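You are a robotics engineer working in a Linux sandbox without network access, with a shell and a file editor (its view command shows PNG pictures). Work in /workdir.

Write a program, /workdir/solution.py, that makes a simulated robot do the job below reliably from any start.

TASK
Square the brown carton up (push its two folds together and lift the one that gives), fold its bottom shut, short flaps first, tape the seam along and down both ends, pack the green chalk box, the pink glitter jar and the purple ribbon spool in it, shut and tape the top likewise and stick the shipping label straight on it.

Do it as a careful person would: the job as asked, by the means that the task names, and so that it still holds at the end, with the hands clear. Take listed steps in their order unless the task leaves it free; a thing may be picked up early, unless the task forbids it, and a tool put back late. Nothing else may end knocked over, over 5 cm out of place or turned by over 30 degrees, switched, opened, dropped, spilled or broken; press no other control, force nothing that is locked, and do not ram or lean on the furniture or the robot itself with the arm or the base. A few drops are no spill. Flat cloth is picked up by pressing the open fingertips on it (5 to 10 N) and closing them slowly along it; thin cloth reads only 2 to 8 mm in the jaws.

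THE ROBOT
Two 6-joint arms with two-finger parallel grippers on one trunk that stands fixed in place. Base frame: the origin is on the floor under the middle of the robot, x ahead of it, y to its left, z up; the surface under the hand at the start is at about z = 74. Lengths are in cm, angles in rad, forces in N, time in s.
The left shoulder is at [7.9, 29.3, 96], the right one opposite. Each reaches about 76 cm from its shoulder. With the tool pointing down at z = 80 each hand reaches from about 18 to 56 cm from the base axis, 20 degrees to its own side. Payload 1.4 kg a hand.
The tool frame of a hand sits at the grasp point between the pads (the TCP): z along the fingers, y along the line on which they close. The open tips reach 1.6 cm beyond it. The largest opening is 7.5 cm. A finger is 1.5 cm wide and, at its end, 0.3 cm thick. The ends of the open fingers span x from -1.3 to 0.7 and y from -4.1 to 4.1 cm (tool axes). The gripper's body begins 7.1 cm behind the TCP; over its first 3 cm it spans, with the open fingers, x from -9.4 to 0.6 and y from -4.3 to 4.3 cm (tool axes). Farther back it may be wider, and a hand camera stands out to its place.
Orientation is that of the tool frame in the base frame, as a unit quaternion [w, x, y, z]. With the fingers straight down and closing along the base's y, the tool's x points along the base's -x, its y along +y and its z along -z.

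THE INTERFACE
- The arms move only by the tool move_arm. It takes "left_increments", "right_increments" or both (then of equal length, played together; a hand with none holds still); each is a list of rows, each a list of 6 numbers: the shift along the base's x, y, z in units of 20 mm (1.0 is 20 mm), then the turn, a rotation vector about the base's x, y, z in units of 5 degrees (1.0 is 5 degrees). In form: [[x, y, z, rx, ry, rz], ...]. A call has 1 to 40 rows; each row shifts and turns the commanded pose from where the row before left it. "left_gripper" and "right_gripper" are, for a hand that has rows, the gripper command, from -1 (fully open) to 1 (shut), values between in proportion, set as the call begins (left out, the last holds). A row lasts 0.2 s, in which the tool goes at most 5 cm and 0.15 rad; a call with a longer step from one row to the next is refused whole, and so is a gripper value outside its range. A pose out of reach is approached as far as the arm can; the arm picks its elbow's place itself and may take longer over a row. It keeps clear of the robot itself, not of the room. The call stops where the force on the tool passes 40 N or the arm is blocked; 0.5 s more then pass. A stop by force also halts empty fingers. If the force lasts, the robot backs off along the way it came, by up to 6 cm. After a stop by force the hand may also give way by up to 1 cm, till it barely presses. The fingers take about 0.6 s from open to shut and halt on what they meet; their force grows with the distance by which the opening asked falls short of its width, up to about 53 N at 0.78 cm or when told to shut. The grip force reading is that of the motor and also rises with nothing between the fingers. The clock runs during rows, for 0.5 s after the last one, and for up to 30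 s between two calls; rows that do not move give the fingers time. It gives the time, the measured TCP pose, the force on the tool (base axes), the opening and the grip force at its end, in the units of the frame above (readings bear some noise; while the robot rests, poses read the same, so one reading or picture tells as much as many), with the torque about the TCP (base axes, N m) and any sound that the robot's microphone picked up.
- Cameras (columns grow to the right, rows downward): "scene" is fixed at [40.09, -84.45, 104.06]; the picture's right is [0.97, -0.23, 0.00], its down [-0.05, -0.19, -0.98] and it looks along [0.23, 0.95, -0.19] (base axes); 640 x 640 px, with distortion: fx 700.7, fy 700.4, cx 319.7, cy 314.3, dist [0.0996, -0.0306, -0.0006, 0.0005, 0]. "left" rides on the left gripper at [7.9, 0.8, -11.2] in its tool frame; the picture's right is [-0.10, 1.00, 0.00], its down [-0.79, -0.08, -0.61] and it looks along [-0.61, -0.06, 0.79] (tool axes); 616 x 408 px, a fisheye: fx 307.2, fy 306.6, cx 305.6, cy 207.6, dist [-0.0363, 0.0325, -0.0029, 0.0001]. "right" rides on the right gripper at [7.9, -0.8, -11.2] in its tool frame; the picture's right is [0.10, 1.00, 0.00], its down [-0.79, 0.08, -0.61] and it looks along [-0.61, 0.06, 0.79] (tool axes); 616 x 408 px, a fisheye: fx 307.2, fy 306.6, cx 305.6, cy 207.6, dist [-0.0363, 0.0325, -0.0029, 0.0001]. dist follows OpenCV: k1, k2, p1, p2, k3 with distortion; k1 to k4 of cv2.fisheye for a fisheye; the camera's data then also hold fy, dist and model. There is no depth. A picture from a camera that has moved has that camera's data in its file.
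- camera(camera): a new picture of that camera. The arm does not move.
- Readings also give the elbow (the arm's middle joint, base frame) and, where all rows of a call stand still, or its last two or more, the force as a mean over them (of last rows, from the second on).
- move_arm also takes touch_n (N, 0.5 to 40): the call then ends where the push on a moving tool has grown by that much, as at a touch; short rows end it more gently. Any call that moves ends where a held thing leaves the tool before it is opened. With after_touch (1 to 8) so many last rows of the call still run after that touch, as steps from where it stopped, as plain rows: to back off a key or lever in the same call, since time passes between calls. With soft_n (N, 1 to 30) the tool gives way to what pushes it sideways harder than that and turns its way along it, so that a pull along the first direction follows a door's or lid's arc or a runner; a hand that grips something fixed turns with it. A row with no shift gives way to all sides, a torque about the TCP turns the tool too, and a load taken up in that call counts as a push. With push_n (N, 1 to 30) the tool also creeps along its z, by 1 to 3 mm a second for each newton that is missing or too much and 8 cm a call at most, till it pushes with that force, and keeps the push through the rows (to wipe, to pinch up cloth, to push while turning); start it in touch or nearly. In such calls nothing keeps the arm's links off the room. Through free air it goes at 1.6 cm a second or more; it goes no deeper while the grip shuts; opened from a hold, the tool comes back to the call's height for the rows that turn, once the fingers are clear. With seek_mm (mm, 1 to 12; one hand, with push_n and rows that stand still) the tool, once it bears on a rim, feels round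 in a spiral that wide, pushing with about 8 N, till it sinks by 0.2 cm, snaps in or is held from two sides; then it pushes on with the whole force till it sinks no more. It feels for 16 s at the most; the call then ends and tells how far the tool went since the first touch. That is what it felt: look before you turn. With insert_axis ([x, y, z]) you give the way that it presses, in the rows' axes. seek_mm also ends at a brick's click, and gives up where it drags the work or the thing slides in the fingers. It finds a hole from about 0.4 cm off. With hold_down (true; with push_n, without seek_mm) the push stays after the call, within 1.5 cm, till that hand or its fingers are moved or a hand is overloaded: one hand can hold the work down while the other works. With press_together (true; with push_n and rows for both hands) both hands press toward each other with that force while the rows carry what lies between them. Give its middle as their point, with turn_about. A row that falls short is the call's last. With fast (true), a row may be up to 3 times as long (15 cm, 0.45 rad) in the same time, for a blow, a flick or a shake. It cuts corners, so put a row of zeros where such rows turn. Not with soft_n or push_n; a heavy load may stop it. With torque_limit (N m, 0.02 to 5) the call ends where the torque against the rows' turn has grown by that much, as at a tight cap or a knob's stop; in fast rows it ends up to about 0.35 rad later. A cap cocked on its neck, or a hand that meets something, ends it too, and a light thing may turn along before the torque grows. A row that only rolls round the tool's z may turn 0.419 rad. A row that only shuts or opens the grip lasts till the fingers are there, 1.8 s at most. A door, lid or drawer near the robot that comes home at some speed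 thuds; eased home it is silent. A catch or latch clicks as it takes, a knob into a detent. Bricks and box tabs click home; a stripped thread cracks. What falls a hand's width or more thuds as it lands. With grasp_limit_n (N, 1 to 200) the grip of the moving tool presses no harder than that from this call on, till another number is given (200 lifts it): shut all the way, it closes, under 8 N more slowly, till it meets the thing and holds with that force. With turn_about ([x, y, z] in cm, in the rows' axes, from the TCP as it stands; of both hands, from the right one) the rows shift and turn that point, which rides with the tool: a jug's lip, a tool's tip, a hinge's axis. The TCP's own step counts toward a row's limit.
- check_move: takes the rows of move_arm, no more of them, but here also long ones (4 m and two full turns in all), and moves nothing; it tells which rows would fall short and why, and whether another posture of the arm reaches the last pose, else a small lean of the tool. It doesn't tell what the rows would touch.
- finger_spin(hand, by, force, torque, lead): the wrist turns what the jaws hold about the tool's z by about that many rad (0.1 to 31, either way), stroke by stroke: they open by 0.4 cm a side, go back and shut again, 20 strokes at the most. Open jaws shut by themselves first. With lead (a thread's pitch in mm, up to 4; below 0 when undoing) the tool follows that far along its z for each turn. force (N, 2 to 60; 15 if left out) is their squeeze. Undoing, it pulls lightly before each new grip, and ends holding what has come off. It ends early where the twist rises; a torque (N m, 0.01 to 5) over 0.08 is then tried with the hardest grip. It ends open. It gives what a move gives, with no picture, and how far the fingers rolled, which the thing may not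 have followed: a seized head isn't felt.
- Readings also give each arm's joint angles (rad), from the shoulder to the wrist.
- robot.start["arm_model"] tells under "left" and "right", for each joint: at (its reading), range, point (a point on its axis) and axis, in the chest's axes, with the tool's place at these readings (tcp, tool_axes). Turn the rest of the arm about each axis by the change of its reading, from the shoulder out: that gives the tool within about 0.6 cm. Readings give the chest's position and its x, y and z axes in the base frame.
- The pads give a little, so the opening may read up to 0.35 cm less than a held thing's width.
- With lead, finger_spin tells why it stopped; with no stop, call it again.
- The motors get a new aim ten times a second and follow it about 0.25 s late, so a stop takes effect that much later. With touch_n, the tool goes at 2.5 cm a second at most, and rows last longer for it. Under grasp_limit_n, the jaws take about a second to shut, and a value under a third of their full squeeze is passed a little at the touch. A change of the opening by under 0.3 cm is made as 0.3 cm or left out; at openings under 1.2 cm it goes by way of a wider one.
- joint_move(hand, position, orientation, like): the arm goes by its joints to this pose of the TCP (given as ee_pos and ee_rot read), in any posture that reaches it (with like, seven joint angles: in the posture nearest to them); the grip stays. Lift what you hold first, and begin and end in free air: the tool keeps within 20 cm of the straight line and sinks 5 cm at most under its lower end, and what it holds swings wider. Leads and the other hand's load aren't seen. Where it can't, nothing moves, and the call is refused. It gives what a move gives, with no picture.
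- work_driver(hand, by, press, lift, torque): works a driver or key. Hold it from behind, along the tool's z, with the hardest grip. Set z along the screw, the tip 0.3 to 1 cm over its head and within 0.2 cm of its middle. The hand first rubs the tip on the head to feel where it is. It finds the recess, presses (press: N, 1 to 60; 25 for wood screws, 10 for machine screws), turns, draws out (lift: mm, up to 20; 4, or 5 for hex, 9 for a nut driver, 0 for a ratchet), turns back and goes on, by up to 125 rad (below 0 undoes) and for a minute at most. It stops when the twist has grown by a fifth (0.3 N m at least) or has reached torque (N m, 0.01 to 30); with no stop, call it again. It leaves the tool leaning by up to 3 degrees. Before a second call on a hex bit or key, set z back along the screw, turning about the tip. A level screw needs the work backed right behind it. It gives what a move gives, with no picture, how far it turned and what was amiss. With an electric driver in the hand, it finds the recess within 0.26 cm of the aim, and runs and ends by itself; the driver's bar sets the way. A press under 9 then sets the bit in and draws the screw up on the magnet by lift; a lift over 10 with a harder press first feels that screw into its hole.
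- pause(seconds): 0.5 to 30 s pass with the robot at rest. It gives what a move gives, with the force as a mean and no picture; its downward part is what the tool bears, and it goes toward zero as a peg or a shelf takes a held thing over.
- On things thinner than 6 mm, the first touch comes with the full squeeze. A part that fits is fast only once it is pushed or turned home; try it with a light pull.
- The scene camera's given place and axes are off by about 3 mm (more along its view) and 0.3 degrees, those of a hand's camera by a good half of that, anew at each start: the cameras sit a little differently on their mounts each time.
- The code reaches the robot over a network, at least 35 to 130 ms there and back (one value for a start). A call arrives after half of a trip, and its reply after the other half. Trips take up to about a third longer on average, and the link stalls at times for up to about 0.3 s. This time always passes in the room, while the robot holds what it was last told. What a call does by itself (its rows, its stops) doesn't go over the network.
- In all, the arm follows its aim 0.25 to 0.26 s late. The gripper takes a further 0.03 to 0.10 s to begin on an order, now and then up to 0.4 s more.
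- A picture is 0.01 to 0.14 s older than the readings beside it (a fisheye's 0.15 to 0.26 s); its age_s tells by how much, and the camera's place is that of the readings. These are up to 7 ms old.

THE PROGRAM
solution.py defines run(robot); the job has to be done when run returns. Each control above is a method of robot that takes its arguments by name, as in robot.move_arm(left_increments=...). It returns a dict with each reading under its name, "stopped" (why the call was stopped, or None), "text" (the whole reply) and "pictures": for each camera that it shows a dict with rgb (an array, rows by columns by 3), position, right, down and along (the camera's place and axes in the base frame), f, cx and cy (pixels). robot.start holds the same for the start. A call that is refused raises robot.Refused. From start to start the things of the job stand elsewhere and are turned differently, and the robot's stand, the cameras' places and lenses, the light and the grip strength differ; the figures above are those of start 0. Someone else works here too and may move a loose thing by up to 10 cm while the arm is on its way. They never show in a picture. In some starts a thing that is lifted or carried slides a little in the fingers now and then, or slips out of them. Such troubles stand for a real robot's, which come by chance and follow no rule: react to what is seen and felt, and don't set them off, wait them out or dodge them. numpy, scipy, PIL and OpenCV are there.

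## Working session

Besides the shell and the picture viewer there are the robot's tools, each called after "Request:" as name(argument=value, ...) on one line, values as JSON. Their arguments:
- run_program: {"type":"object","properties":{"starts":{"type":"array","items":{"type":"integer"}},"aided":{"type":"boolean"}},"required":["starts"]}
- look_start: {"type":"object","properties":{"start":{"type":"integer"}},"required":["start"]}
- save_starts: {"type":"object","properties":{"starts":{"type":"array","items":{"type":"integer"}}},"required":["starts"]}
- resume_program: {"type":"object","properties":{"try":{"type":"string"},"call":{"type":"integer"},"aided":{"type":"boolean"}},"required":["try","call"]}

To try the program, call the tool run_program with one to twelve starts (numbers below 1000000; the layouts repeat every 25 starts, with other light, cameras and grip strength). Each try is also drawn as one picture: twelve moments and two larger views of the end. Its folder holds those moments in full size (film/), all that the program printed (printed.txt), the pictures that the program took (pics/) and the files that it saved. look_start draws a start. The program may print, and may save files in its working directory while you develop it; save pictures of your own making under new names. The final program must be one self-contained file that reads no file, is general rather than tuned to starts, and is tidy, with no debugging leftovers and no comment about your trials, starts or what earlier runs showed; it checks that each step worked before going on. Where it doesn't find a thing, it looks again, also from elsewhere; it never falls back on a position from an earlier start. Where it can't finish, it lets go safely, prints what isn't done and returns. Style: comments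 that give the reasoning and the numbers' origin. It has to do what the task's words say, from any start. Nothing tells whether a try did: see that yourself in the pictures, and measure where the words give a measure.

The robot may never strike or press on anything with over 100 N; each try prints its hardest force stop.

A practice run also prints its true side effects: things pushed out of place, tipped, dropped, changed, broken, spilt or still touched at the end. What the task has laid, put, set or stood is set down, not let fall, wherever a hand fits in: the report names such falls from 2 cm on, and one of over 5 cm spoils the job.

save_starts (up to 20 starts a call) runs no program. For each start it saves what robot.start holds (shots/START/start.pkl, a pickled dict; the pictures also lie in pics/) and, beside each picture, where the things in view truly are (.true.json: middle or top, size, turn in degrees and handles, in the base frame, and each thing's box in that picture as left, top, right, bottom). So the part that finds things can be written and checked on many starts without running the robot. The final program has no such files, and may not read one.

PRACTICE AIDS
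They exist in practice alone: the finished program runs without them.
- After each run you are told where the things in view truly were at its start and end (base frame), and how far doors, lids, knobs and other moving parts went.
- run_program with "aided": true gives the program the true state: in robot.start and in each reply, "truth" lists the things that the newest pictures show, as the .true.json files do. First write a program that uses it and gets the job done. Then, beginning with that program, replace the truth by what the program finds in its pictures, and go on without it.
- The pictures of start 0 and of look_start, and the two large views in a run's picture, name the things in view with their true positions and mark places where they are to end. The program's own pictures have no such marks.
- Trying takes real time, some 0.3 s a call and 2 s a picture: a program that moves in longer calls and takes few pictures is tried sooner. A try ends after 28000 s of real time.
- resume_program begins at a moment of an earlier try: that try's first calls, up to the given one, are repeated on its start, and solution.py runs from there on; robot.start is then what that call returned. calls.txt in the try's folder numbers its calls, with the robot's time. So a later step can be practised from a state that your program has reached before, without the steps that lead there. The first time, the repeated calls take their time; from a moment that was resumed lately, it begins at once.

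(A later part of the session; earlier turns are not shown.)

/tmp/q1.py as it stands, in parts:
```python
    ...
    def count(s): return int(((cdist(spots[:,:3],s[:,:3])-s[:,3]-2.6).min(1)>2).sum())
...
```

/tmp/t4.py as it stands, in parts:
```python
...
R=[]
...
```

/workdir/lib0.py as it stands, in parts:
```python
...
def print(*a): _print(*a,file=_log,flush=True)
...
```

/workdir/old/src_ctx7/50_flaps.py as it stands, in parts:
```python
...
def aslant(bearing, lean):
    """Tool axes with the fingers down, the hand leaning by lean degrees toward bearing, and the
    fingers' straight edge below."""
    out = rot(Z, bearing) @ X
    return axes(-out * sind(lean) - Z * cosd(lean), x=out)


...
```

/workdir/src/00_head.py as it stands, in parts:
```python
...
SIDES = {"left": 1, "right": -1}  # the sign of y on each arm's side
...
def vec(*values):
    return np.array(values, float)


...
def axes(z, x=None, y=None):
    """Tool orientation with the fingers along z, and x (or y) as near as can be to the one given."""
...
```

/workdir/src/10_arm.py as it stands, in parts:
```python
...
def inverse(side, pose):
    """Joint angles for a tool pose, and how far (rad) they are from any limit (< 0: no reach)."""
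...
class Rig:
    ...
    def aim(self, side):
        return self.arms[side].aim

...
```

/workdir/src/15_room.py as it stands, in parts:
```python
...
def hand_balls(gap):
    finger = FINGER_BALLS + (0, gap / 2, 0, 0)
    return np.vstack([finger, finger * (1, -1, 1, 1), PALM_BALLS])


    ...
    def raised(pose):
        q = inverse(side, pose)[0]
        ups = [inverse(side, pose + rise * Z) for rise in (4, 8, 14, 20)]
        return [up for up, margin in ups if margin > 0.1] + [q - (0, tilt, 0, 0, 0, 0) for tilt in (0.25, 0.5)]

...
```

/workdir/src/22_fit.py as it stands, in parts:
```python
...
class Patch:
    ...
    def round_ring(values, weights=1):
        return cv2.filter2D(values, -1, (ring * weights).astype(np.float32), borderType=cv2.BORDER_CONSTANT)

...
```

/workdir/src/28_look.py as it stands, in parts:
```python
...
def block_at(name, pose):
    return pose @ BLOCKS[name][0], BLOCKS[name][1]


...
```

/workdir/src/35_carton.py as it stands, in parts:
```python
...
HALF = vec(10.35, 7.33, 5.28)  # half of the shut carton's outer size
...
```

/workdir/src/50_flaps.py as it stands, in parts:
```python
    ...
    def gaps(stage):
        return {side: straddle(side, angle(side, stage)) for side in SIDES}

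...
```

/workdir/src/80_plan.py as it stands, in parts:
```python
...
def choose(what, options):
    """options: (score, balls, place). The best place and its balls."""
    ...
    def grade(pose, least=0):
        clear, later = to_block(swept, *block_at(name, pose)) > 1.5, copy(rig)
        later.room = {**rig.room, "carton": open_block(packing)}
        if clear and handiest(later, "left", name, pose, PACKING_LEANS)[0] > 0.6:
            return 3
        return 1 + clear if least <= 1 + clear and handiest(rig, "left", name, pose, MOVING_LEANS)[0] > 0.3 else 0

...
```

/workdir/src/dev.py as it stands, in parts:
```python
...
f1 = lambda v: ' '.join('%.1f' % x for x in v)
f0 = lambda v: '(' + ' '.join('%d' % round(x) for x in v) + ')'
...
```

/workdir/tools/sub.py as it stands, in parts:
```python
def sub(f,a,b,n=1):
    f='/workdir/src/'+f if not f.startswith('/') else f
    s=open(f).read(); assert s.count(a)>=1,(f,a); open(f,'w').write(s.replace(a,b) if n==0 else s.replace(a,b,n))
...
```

```bash
cd /workdir; grep -n "# DEV" src/[0-9]*.py | cut -c1-110; for m in pyflakes black yapf autopep8 pycodestyle pylint ruff; do python3 -c "import $m" 2>/dev/null && echo have $m; done; python3 --version; cat src/[0-9]*.py | grep -v "# DEV" | awk '{l=length($0); if(l>120)a++; if(l>130)b++; if(l>140)c++; if(l>150)d++} END{print a,b,c,d,NR}'
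```

```text
src/10_arm.py:258:            note("  catch up", self.robot.n, side, arm.sure, got.p - meant.p, np.degrees(log
src/28_look.py:67:    note("  sees", name, pose and numbers_of(pose), quality, len(views))  # DEV
src/28_look.py:110:    note("  hover", rig.robot.n, name, now and numbers_of(before.inv() @ now), quality); sh
src/30_calib.py:67:    note("calibration", len(matches), 2 * np.median(np.abs(misses(u)[36:])), u[36:])  # DEV
src/30_calib.py:107:    dump_views('survey.pkl', views, carton=carton, truth=rig.robot.ever)  # DEV
src/35_carton.py:96:        compare(rig, seen, quality, views)  # DEV
src/35_carton.py:111:        note("  confirm", numbers - numbers_of(place), quality, agreement(patches, parts_
src/38_square.py:18:    showflat(rig, len(matches))  # DEV
src/38_square.py:117:        st(rig, f"arc {last}"); angles_(rig)  # DEV
src/38_square.py:130:    st(rig, "table"); note(tips())  # DEV
src/38_square.py:135:    st(rig, "touch"); note(tips())  # DEV
src/38_square.py:143:    st(rig, "push"); note(tips())  # DEV
src/40_box.py:46:            note("  stand", low, high, side, grasp)  # DEV
src/40_box.py:65:    st(rig, 'shut', side)  # DEV
src/40_box.py:144:        showpivots(rig, pose)  # DEV
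src/50_flaps.py:58:    st(rig, 'astride')  # DEV
src/50_flaps.py:72:            showbox(rig, f'{goal} behind {[f1(b) for b in behind.values()]} X {[f1(b) for b
src/50_flaps.py:108:        st(rig, 'shut', 'left')  # DEV
src/50_flaps.py:119:    showbox(rig)  # DEV
src/50_flaps.py:146:    st(rig, f'down {lean}', 'left'); showbox(rig)  # DEV
src/60_tape.py:41:    st(rig, 'gun', 'right')  # DEV
src/60_tape.py:47:    showgun(rig, grip)  # DEV
src/60_tape.py:54:    showgun(rig, grip)  # DEV
src/60_tape.py:60:    showerr(rig, "gun", place)  # DEV
src/60_tape.py:62:    showerr(rig, "gun", place)  # DEV
src/60_tape.py:96:    note("  grip", numbers, len(points), np.median(np.abs(misses(numbers))))  # DEV
src/60_tape.py:128:        note(f'#{rig.robot.n}', f1((x, z, lean, ahead, down)), 'at', f1(at), 'box', f1((top
src/60_tape.py:148:    showgun(rig, grip)  # DEV
src/60_tape.py:214:        note("  tape", share)  # DEV
src/70_pack.py:67:    st(rig, name, side); showitem(rig, name, side)  # DEV
src/70_pack.py:112:    st(rig, 'in', 'left'); showbox(rig); showitem(rig, name)  # DEV
src/70_pack.py:114:    showitem(rig, name)  # DEV
src/75_label.py:36:    note("  label seen", x, y, yaw, quality)  # DEV
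src/75_label.py:75:        st(rig, f'label {slant}', 'left'); showlabel(rig, rig.things["feeder"])  # DEV
src/75_label.py:112:    showlabel(rig, top)  # DEV
src/75_label.py:121:    showlabel(rig, top)  # DEV
src/75_label.py:135:    showlabel(rig, carton.top())  # DEV
src/80_plan.py:41:    note("  place to", what, numbers_of(place), score)  # DEV
src/80_plan.py:183:        note("  moves", name, side, numbers_of(rig.things[name]), numbers_of(place), grade(
src/90_main.py:98:        dump_views(f'tape{int(carton.sealed)}.pkl', views, carton=carton)  # DEV
src/90_main.py:186:            step_note(job, what)  # DEV
src/90_main.py:190:            trouble_note(trouble)  # DEV
Python 3.13.15
73 35 14 3 2650
```

```bash
cd /workdir; cat > final.py <<'EOF'
#!/usr/bin/env python3
"""final.py [out] -> the final solution.py: src/ without the development lines; lints it."""
import ast,glob,os,sys,builtins,re
os.chdir('/workdir')
s=''.join(l for f in sorted(glob.glob('src/[0-9]*.py')) for l in open(f) if not l.rstrip().endswith('# DEV'))
tree=ast.parse(s); out=sys.argv[1] if len(sys.argv)>1 else 'solution.py'; open(out,'w').write(s)
loads={n.id for n in ast.walk(tree) if isinstance(n,ast.Name) and isinstance(n.ctx,ast.Load)}
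attrs={n.attr for n in ast.walk(tree) if isinstance(n,ast.Attribute) and isinstance(n.ctx,ast.Load)}
stores={n.id for n in ast.walk(tree) if isinstance(n,ast.Name) and not isinstance(n.ctx,ast.Load)}
defs={n.name for n in ast.walk(tree) if isinstance(n,(ast.FunctionDef,ast.ClassDef))}
args={n.arg for n in ast.walk(tree) if isinstance(n,ast.arg)}|{n.name for n in ast.walk(tree) if isinstance(n,ast.ExceptHandler)}
imps={(a.asname or a.name) for n in ast.walk(tree) if isinstance(n,(ast.Import,ast.ImportFrom)) for a in n.names}
print('undefined',loads-stores-defs-args-imps-set(dir(builtins)))
print('unused',(defs|imps|stores)-loads-attrs-{'_','run'}-{d for d in defs if d.startswith('__')})
print('attrs never read',{n.attr for n in ast.walk(tree) if isinstance(n,ast.Attribute) and isinstance(n.ctx,ast.Store)}-attrs)
for f in ast.walk(tree):
    if isinstance(f,ast.FunctionDef):
        l={n.id for n in ast.walk(f) if isinstance(n,ast.Name) and isinstance(n.ctx,ast.Load)}
        u=({n.id for n in ast.walk(f) if isinstance(n,ast.Name) and isinstance(n.ctx,ast.Store)}|{a.arg for a in f.args.args})-l-{'_','self'}
        if u: print('  unused in',f.name,u)
L=s.splitlines(); print(len(L),'lines;',sum(len(l)>120 for l in L),'over 120')
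EOF
chmod +x final.py; ./final.py /tmp/f0.py; for f in src/[0-9]*.py; do awk -v f=$f 'length($0)>120 && !/# DEV$/ {print f":"NR": "$0}' $f; done
```

```text
undefined set()
unused set()
attrs never read set()
  unused in choose {'score'}
2650 lines; 73 over 120
src/15_room.py:9:                       + [(-7.5, 0, -10, 2.0), (1, 0, -12.5, 1), (3.5, 0, -12.5, 1), (6, 0, -12.5, 1), (8.7, 0, -12.2, 2.0)])
src/15_room.py:32:     links = np.vstack([motor, np.linspace(hub, wrist, 3), np.linspace(end, elbow, 7)[1:], np.linspace(elbow, shoulder, 6)[1:-1]])
src/15_room.py:141:         for q in route(clearances(rig, side, gap), inverse(side, here)[0], inverse(side, pose)[0], (raised(here), raised(pose)), berth):
src/20_view.py:67:         seen = seen[(seen.min(1) > 60) & (seen.max(1) < (1.35 if last is None else 1.12) * (seen / (1 if last is None else last / last[1])).min(1))]
src/20_view.py:70:             self.grey = np.median(seen[seen[:, 1] > 0.7 * np.percentile(seen[:, 1], 80)], 0) if len(seen) else np.full(3, 140.0)
src/20_view.py:84:                 along, across = (self.chroma @ np.array([colour, (-colour[1], colour[0])]).T / np.dot(colour, colour)).transpose(2, 0, 1)
src/22_fit.py:32:             cv2.fillConvexPoly(canvas, cv2.convexHull((16 * pixels).astype(np.int32)), colours.index(colour) + 1, shift=4)
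src/22_fit.py:36:         return sum(cv2.mean(self.tint(colour), mask)[0] * cv2.countNonZero(mask) for colour, mask in self.masks(parts).items())
src/22_fit.py:64:     best = min((improve(start, 1, 15) for start in sorted(np.divide(guesses, steps), key=cost)[:6]), key=lambda found: found[0])[1]
src/22_fit.py:74:     views = sorted((view for view in views if shown[view] > 0.4), key=lambda view: np.linalg.norm(view.pose.p - centre) / shown[view] ** 2)
src/22_fit.py:118:         light, seen = (cv2.remap(channel, source, None, cv2.INTER_LINEAR) for channel in (view.light, 1 - view.hidden.astype(np.float32)))
src/22_fit.py:126:     return peaks(fine(knots).astype(float), gaussian_filter(total / (0.3 + round_ring(cover)), 1.5), radius / step, 0.2)[:8]
src/25_shapes.py:20:     "chalk box": [(cuboid((-4.4, -2.6, 0), (4.4, 2.6, 2.4)), "green"), (cuboid((-3.9, -2.1, 2.4), (3.9, 2.1, 2.4)), None)],
src/25_shapes.py:21:     "feeder": [(cuboid((-1.4, -6, 0), (9.2, 6, 7.3)), "slate"), (LABEL, "white")],  # under the label's middle, x away from the robot
src/25_shapes.py:25: CLUES = {"flat carton": ("card", (0, 0, 1), 24, (0, 45, 90, 135)), "gun": ("orange", (-10.5, 6.2, 4.5), 10, range(0, 360, 5)),
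src/25_shapes.py:29: BLOCKS = {"flat carton": (Pose((0, 0, 0.65)), vec(17, 12.1, 0.65)), "gun": (Pose((-14.2, 5.1, 2.9)), vec(15.7, 6.6, 2.9)),
src/25_shapes.py:70:             light, purple, colourful = np.median([(np.median(light), np.percentile(blue, 85), np.percentile(np.abs([red, blue]), 85))
src/25_shapes.py:72:             if purple > 0.06 if name == "ribbon spool" else purple < 0.05 and colourful < 0.12 and (light < 1.1 or purple > -0.035):
src/28_look.py:66:     pose, quality = search(views, name, area, [block for other, block in rig.room.items() if other not in (name, *UNKNOWN)])
src/28_look.py:69:         return area is EVERYWHERE and quality > 0.25 and look_near(rig, name, "left" if pose.p[1] > -15 else "right", pose)
src/35_carton.py:45:                 sheets.append([out + g * (side - 0.65 * unit(side)) + end * crease * Z + t * flap for g in (1, -1) for t in (0, 1)])
src/35_carton.py:73:                 numbers, _ = fit(patches, model, [(*numbers[:2], yaw + turn, self.shear) for turn in range(-60, 61, 30)], vec(3, 3, 10, 8))
src/35_carton.py:89:     hands = [outlooks(rig, side, carton.middle().p, (37, 45), (35, 55), ["carton"]) for side in SIDES if not rig.arms[side].holds]
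src/35_carton.py:95:         seen, quality = max((guess.fitted(views) for guess in (carton, carton.was) if guess), key=lambda found: found[1])
src/35_carton.py:97:         # A true fit agrees in 80 % of the pixels or more. A false one needs all the shear it may have, or the brown floor.
src/38_square.py:8:     views = [view for side in SIDES for view in islice(outlooks(rig, side, carton.p, (32, 40, 48), through=["flat carton"]), 1)]
src/38_square.py:15:             return np.concatenate([((view.project(flat(*numbers)(points)) - pixels) * normals).sum(1) for view, (points, pixels, normals) in matches])
src/38_square.py:38:         goal, spots = Pose(goal.p, now.R), [{"right": vec(x, y, 0.6)} for x, y in ((0, 0), (7, 0), (-7, 0), (0, 6), (0, -6))]
src/38_square.py:47:         borne = on_table(rig, np.array([pose(spot) for pose in way])) / 2  # beyond the table's edge the carton would tip
src/38_square.py:48:         grips = [(min(1.2, borne, ease(rig, side, [pose @ grip for pose in way[::2]], 0, ("flat carton", "table"))) - lean / 100, grip)
src/38_square.py:49:                  for lean in (0, 15, 30, 45) for grip in (tip_at(spot, aslant(bearing, lean)) for bearing in range(0, 360, 30))]
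src/38_square.py:62:     hands = max((hands for option in spots for hands in product(*(grips_at(*spot) for spot in option.items()))), key=merit)
src/38_square.py:66:         paths = {side: rig.line(side, *[pose @ grip + up * Z for pose in poses], speed=speed, spin=0.06) for side, grip in grips.items()}
src/38_square.py:68:         rig.play({side: [path[k * len(path) // count] for k in range(count)] for side, path in paths.items()}, **options)
src/38_square.py:108:         rig.play({side: rig.line(side, flat_carton @ fold_tool(side, x[side], z[side]), speed=0.4) for side in SIDES}, **options)
src/38_square.py:116:         rig.play({"right": path, "left": [rig.aim("left")]}, pushes={"right": force, "left": backed * (-(force @ u) * u - 2 * Z)})
src/38_square.py:142:     rig.play({side: [rig.aim(side)] * 5 for side in SIDES}, pushes={"left": -16 * u - 3 * Z, "right": 15 * u - Z}, rest=2)
src/40_box.py:14:     return Pose(vec(0, CREASE, 7.15) - 3.5 * lean, axes(X * cosd(splay) + lean * sind(splay), y=flip * np.cross(lean, X)))
src/40_box.py:30:         return rig.margin(side, pose) > 0.06 and from_trunk(arm_balls(side, inverse(side, pose)[0], hand_balls(6))[:-8]) > 1.0
src/40_box.py:34:         low = next((p for p in range(20, 50, 3) if all(fits(side, lying @ pinch(p, *grasp) + (back * lying.R[:, 1] - 1.8 * Z)) for back in (0, 7))), 0)
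src/40_box.py:76:     return [Pose((x, 7.15, height + FLAP - 2.3), aslant(bearing, lean)) for lean in (0, 10, -10, 20, -20) for x in (0, -4, 4) for bearing in (0, 180)]
src/50_flaps.py:27:         R = rot(Y, np.interp(angle, (45, 80), (0, -8))) @ aslant(95, np.interp(angle, (0, 60, 90, 150), (33, 25, 25, 22)))
src/50_flaps.py:29:         R = aslant(0, np.interp(angle, (0, 45, 85, 115, 138), (40, 36, 38, 38, 28))) @ rot(Z, np.interp(angle, (45, 120), (90, 20)))
src/50_flaps.py:48:         usual = np.interp(stage, (9, 17, 26, 45, 75, 105), (2.6, 4.2, 5.2, 5.2, 4.2, 3.6)) * (1 if first[side] < 15 else 0.5)
src/50_flaps.py:66:             rig.play({side: [at(side, stage) for stage in stages] for side in SIDES}, gaps(goal), {side: push(side, goal) for side in SIDES})
src/50_flaps.py:69:             now, behind = goal, {side: -np.array(short_flap_axes(side, angle(side, goal))) @ lid.R.T @ rig.lag(side) for side in SIDES}
src/50_flaps.py:83:     rig.play({side: rig.line(side, eased(rig, side, rig.aim(side) + (3 * Z - 5 * rig.aim(side).R[:, 2]))) for side in SIDES})
src/50_flaps.py:139:     lean = next((lean for lean in range(28, 36, 2) if all(rig.margin("left", lid @ holding_tool(z, lean)) > 0.1 for z in (2, 7.5))), 36)
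src/60_tape.py:90:             pixels, normals, sharp = view.edges(channel, gun(rim), ring @ gun.R.T, np.cross(Z, ring) @ gun.R.T, reach, 0.1)
src/60_tape.py:95:         numbers = least_squares(lambda numbers: np.r_[misses(numbers), reach * numbers * (0, 1, 1, 0.03)], numbers, loss="soft_l1").x
src/60_tape.py:108:     return Pose((x, 0, z), np.column_stack([along, toward_blade, np.cross(along, toward_blade)])) @ Pose(-MIDPLANE * Z) @ grip
src/60_tape.py:125:         rig.play({"right": rig.line("right", top @ gun_tool(x, z, lean, grip), speed=0.5, spin=0.05), "left": [rig.aim("left")]},
src/60_tape.py:210:     faces = [(top, np.arange(-9, 9.1, 1))] + [(top @ Pose(g * HALF[0] * X, rot(Y, 90 * g)), g * np.arange(1, 3.1, 0.4)) for g in (1, -1)]
src/75_label.py:11:     """The left hand, in the frame of the point where it pinches the label flat, slant degrees off the label's length."""
src/75_label.py:59:     return max(((min(0.8, score, to_block(swept, place + HALF[2] * Z, HALF) / 2, 4 * rig.margin("left", laying @ label_grip(slant))), slant)
src/80_plan.py:50:     left = [*(long_flap_tool(g, angle) for g in (1, -1) for angle in (0, 76)), BRACE, holding_tool(0, 34), holding_tool(7.5, 34)]
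src/80_plan.py:53:     tools += [("right", lid @ gun_tool(*at), with_gun) for at in ((-15, TAIL, -10), (-AT_WALL, 1, -10), (AT_WALL, TAIL, 55), (15, 3, 27))]
src/80_plan.py:59:             tools += [(side, pose @ pivot_grip(side, carton.lying, out), hand) for side in SIDES for pose in turning_way(carton, place)[::3] for out in (0, 3)]
src/80_plan.py:88:             tools += [("right", max((pose @ grip for grip in flap_grips(HALF[2] + CREASE)[::5]), key=lambda tool: rig.margin("right", tool)), hand)
src/80_plan.py:92:             options.append((score - 0.3 * overhang - 0.01 * np.hypot(x - 42, y + 4) - 0.003 * abs(yaw - 50), swept, place))
src/80_plan.py:97:     tools = [("left", place @ fold_tool("left", FOLD + out, up), hand_balls(0)) for out, up in ((0, 0), (0.9, -0.5), (0.9, 3.5), (4, 1), (8, 10))]
src/80_plan.py:107:     for x, y in sorted(product(range(24, 62, 2), range(-24, 46, 2)), key=lambda at: np.hypot(at[0] - max(corner[0], 32), at[1] - min(corner[1], 32))):
src/80_plan.py:109:         if on_table(rig, spot[:, :3]) > 4 and min(to_block(spot, *block) for block in blocks) > 3 and (swept is None or to_balls(swept, spot) > 2):
src/80_plan.py:116:     for place in [now] + [flat(*n) for n in product(range(42, 56, 3), range(-31, -6, 3), (numbers_of(now)[2], *range(70, 126, 11)))]:
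src/80_plan.py:119:             score, swept = judge(rig, tools, solids + [block_at("flat carton", pose) for pose in sliding_way(now, place)[1:-1]])
src/80_plan.py:124:             strain = max(np.abs(torques(side, inverse(side, pose)[0], 16 * place.R[:, 0], TIP) / STIFFNESS)[:4].max() for side, pose, _ in tools[::5])
src/80_plan.py:137:             room = sum(y > -10 for _, y in free_spots(rig, np.vstack([swept, needed]), [rig.room[name] for name in STAYING]))
src/80_plan.py:146:         score, more = judge(rig, [("right", place @ grip + h * Z, hand_balls(6)) for grip in grips for h in (0, 5)], [block_at("gun", place)])
src/80_plan.py:174:         return next((place for least in range(3, grade(rig.things[name]), -1) for place in places(side, grip, least)), None)
src/90_main.py:28:             grips = [other for other in CARRY_GRIPS if other is grip or min(rig.margin("right", place @ other) for place in (rig.things["gun"], self.stage)) > 0.15]
src/90_main.py:29:             aside, _ = choose("lay the gun aside", both or [option for grip in grips for option in gun_places(rig, everything, [grip])])
src/90_main.py:38:                 if alike(now, self.squaring, 2.2, 7) and judge(rig, *squaring_needs(now))[0] > (0.1 if alike(now, self.squaring, 0.8, 3) else 0.4):
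src/90_main.py:125:                 if handiest(rig, "left", name, rig.things[name], MOVING_LEANS)[0] < 0.6:  # the carton bars the way to it
```

```bash
cd /workdir; cp -r src src_113; cat > /tmp/wrap.py <<'EOF'
import re
def brk(fn, *cuts):
    """cuts: (unique text before the break, text after it, indent)"""
    p='/workdir/src/'+fn; s=open(p).read()
    for a,b,n in cuts:
        old=a+' '+b
        assert s.count(old)==1,(fn,old,s.count(old))
        i=s.index(old); start=s.rfind('\n',0,i)+1; line=s[start:i+len(a)]
        if n is None:   # line up with the innermost open bracket
            stack=[]
            j=start
            # look back over the continuation lines too
            k=start
            while True:
                stack=[]; q=None
                for pos in range(k,i+len(a)):
                    c=s[pos]
                    if q:
                        if c==q: q=None
                    elif c in '"': q=c
                    elif c in '([{': stack.append(pos)
                    elif c in ')]}':
                        if stack: stack.pop()
                if stack: break
                k=s.rfind('\n',0,k-1)+1
            pos=stack[-1]; n=pos-(s.rfind('\n',0,pos)+1)+1
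        s=s[:i]+a+'\n'+' '*n+b+s[i+len(old):]
    open(p,'w').write(s)
N=None
brk('15_room.py',('(6, 0, -12.5, 1),','(8.7, 0',N),('np.linspace(end, elbow, 7)[1:],','np.linspace(elbow',N),
    ('inverse(side, pose)[0],','(raised(here)',N))
brk('22_fit.py',('.astype(np.int32)),','colours.index',N),('cv2.countNonZero(mask)','for colour',N),('key=cost)[:6]),','key=lambda',N),
    ('if shown[view] > 0.4),','key=',N),('None, cv2.INTER_LINEAR)','for channel in (view.light, 1',N),('round_ring(cover)), 1.5),','radius / step',N))
brk('25_shapes.py',('2.4)), "green"),','(cuboid',N),('(0, 45, 90, 135)),','"gun"',N),('(0, 45, 90, 135)),','"feeder"',N),('0.65)),','"gun"',N))
brk('35_carton.py',('end * crease * Z + t * flap','for g',N),('["carton"])','for side',N),('if guess),','key=',N),('range(-60, 61, 30)],','vec(3',N))
brk('38_square.py',('views = [view for side in SIDES','for view in islice',N),('* normals).sum(1)','for view, (points',N),
    ('for lean in (0, 15, 30, 45)','for grip in',17),('speed=speed, spin=0.06)','for side',N),('for side, path in paths.items()},','**options',N),
    ('speed=0.4) for side in SIDES},','**options',N),('"left": [rig.aim("left")]},','pushes={"right": force',N),('* 5 for side in SIDES},','pushes',N))
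brk('40_box.py',('- 3.5 * lean,','axes(X',N),('aslant(bearing, lean))','for lean in (0, 10',N),('for p in range(20, 50, 3)','if all(',N))
brk('50_flaps.py',('for side in SIDES}, gaps(goal),','{side: push',N),('rig.aim(side).R[:, 2])))','for side in SIDES})',N),('for lean in range(28, 36, 2)','if all(',N))
brk('60_tape.py',('np.cross(Z, ring) @ gun.R.T,','reach, 0.1',N),('(0, 1, 1, 0.03)],','numbers, loss',N),('speed=0.5, spin=0.05),','"left"',N))
brk('75_label.py',('HALF[2] * Z, HALF) / 2,','4 * rig',N))
brk('80_plan.py',('for angle in (0, 76)),','BRACE',N),('with_gun)','for at in',N),('carton.lying, out), hand)','for side',N),
    ('CREASE)[::5]),','key=',N),('hand_balls(0))','for out, up',N),('range(-24, 46, 2)),','key=',N),('STIFFNESS)[:4].max()','for side, pose',N),
    ('for h in (0, 5)],','[block_at("gun", place)]',N),('grade(rig.things[name]), -1)','for place in places',N))
brk('90_main.py',('if other is grip','or min(',N),('choose("lay the gun aside",','both or',N))
EOF
python3 /tmp/wrap.py && ./final.py /tmp/f1.py && python3 -c "
import ast
print('same tree:',ast.dump(ast.parse(open('/tmp/f0.py').read()))==ast.dump(ast.parse(open('/tmp/f1.py').read())))"; for f in src/[0-9]*.py; do awk -v f=$f 'length($0)>120 && !/# DEV$/ {print f":"NR": "$0}' $f; done
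```

```text
undefined set()
unused set()
attrs never read set()
  unused in choose {'score'}
2696 lines; 30 over 120
same tree: True
src/20_view.py:67:         seen = seen[(seen.min(1) > 60) & (seen.max(1) < (1.35 if last is None else 1.12) * (seen / (1 if last is None else last / last[1])).min(1))]
src/20_view.py:70:             self.grey = np.median(seen[seen[:, 1] > 0.7 * np.percentile(seen[:, 1], 80)], 0) if len(seen) else np.full(3, 140.0)
src/20_view.py:84:                 along, across = (self.chroma @ np.array([colour, (-colour[1], colour[0])]).T / np.dot(colour, colour)).transpose(2, 0, 1)
src/25_shapes.py:22:     "feeder": [(cuboid((-1.4, -6, 0), (9.2, 6, 7.3)), "slate"), (LABEL, "white")],  # under the label's middle, x away from the robot
src/25_shapes.py:74:             light, purple, colourful = np.median([(np.median(light), np.percentile(blue, 85), np.percentile(np.abs([red, blue]), 85))
src/25_shapes.py:76:             if purple > 0.06 if name == "ribbon spool" else purple < 0.05 and colourful < 0.12 and (light < 1.1 or purple > -0.035):
src/28_look.py:66:     pose, quality = search(views, name, area, [block for other, block in rig.room.items() if other not in (name, *UNKNOWN)])
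src/28_look.py:69:         return area is EVERYWHERE and quality > 0.25 and look_near(rig, name, "left" if pose.p[1] > -15 else "right", pose)
src/35_carton.py:74:                 numbers, _ = fit(patches, model, [(*numbers[:2], yaw + turn, self.shear) for turn in range(-60, 61, 30)],
src/35_carton.py:101:         # A true fit agrees in 80 % of the pixels or more. A false one needs all the shear it may have, or the brown floor.
src/38_square.py:40:         goal, spots = Pose(goal.p, now.R), [{"right": vec(x, y, 0.6)} for x, y in ((0, 0), (7, 0), (-7, 0), (0, 6), (0, -6))]
src/38_square.py:49:         borne = on_table(rig, np.array([pose(spot) for pose in way])) / 2  # beyond the table's edge the carton would tip
src/38_square.py:50:         grips = [(min(1.2, borne, ease(rig, side, [pose @ grip for pose in way[::2]], 0, ("flat carton", "table"))) - lean / 100, grip)
src/38_square.py:65:     hands = max((hands for option in spots for hands in product(*(grips_at(*spot) for spot in option.items()))), key=merit)
src/40_box.py:31:         return rig.margin(side, pose) > 0.06 and from_trunk(arm_balls(side, inverse(side, pose)[0], hand_balls(6))[:-8]) > 1.0
src/40_box.py:36:                     if all(fits(side, lying @ pinch(p, *grasp) + (back * lying.R[:, 1] - 1.8 * Z)) for back in (0, 7))), 0)
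src/50_flaps.py:27:         R = rot(Y, np.interp(angle, (45, 80), (0, -8))) @ aslant(95, np.interp(angle, (0, 60, 90, 150), (33, 25, 25, 22)))
src/50_flaps.py:29:         R = aslant(0, np.interp(angle, (0, 45, 85, 115, 138), (40, 36, 38, 38, 28))) @ rot(Z, np.interp(angle, (45, 120), (90, 20)))
src/50_flaps.py:48:         usual = np.interp(stage, (9, 17, 26, 45, 75, 105), (2.6, 4.2, 5.2, 5.2, 4.2, 3.6)) * (1 if first[side] < 15 else 0.5)
src/50_flaps.py:70:             now, behind = goal, {side: -np.array(short_flap_axes(side, angle(side, goal))) @ lid.R.T @ rig.lag(side) for side in SIDES}
src/60_tape.py:110:     return Pose((x, 0, z), np.column_stack([along, toward_blade, np.cross(along, toward_blade)])) @ Pose(-MIDPLANE * Z) @ grip
src/60_tape.py:213:     faces = [(top, np.arange(-9, 9.1, 1))] + [(top @ Pose(g * HALF[0] * X, rot(Y, 90 * g)), g * np.arange(1, 3.1, 0.4)) for g in (1, -1)]
src/75_label.py:11:     """The left hand, in the frame of the point where it pinches the label flat, slant degrees off the label's length."""
src/80_plan.py:96:             options.append((score - 0.3 * overhang - 0.01 * np.hypot(x - 42, y + 4) - 0.003 * abs(yaw - 50), swept, place))
src/80_plan.py:115:         if on_table(rig, spot[:, :3]) > 4 and min(to_block(spot, *block) for block in blocks) > 3 and (swept is None or to_balls(swept, spot) > 2):
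src/80_plan.py:122:     for place in [now] + [flat(*n) for n in product(range(42, 56, 3), range(-31, -6, 3), (numbers_of(now)[2], *range(70, 126, 11)))]:
src/80_plan.py:125:             score, swept = judge(rig, tools, solids + [block_at("flat carton", pose) for pose in sliding_way(now, place)[1:-1]])
src/80_plan.py:144:             room = sum(y > -10 for _, y in free_spots(rig, np.vstack([swept, needed]), [rig.room[name] for name in STAYING]))
src/90_main.py:40:                 if alike(now, self.squaring, 2.2, 7) and judge(rig, *squaring_needs(now))[0] > (0.1 if alike(now, self.squaring, 0.8, 3) else 0.4):
src/90_main.py:127:                 if handiest(rig, "left", name, rig.things[name], MOVING_LEANS)[0] < 0.6:  # the carton bars the way to it
```

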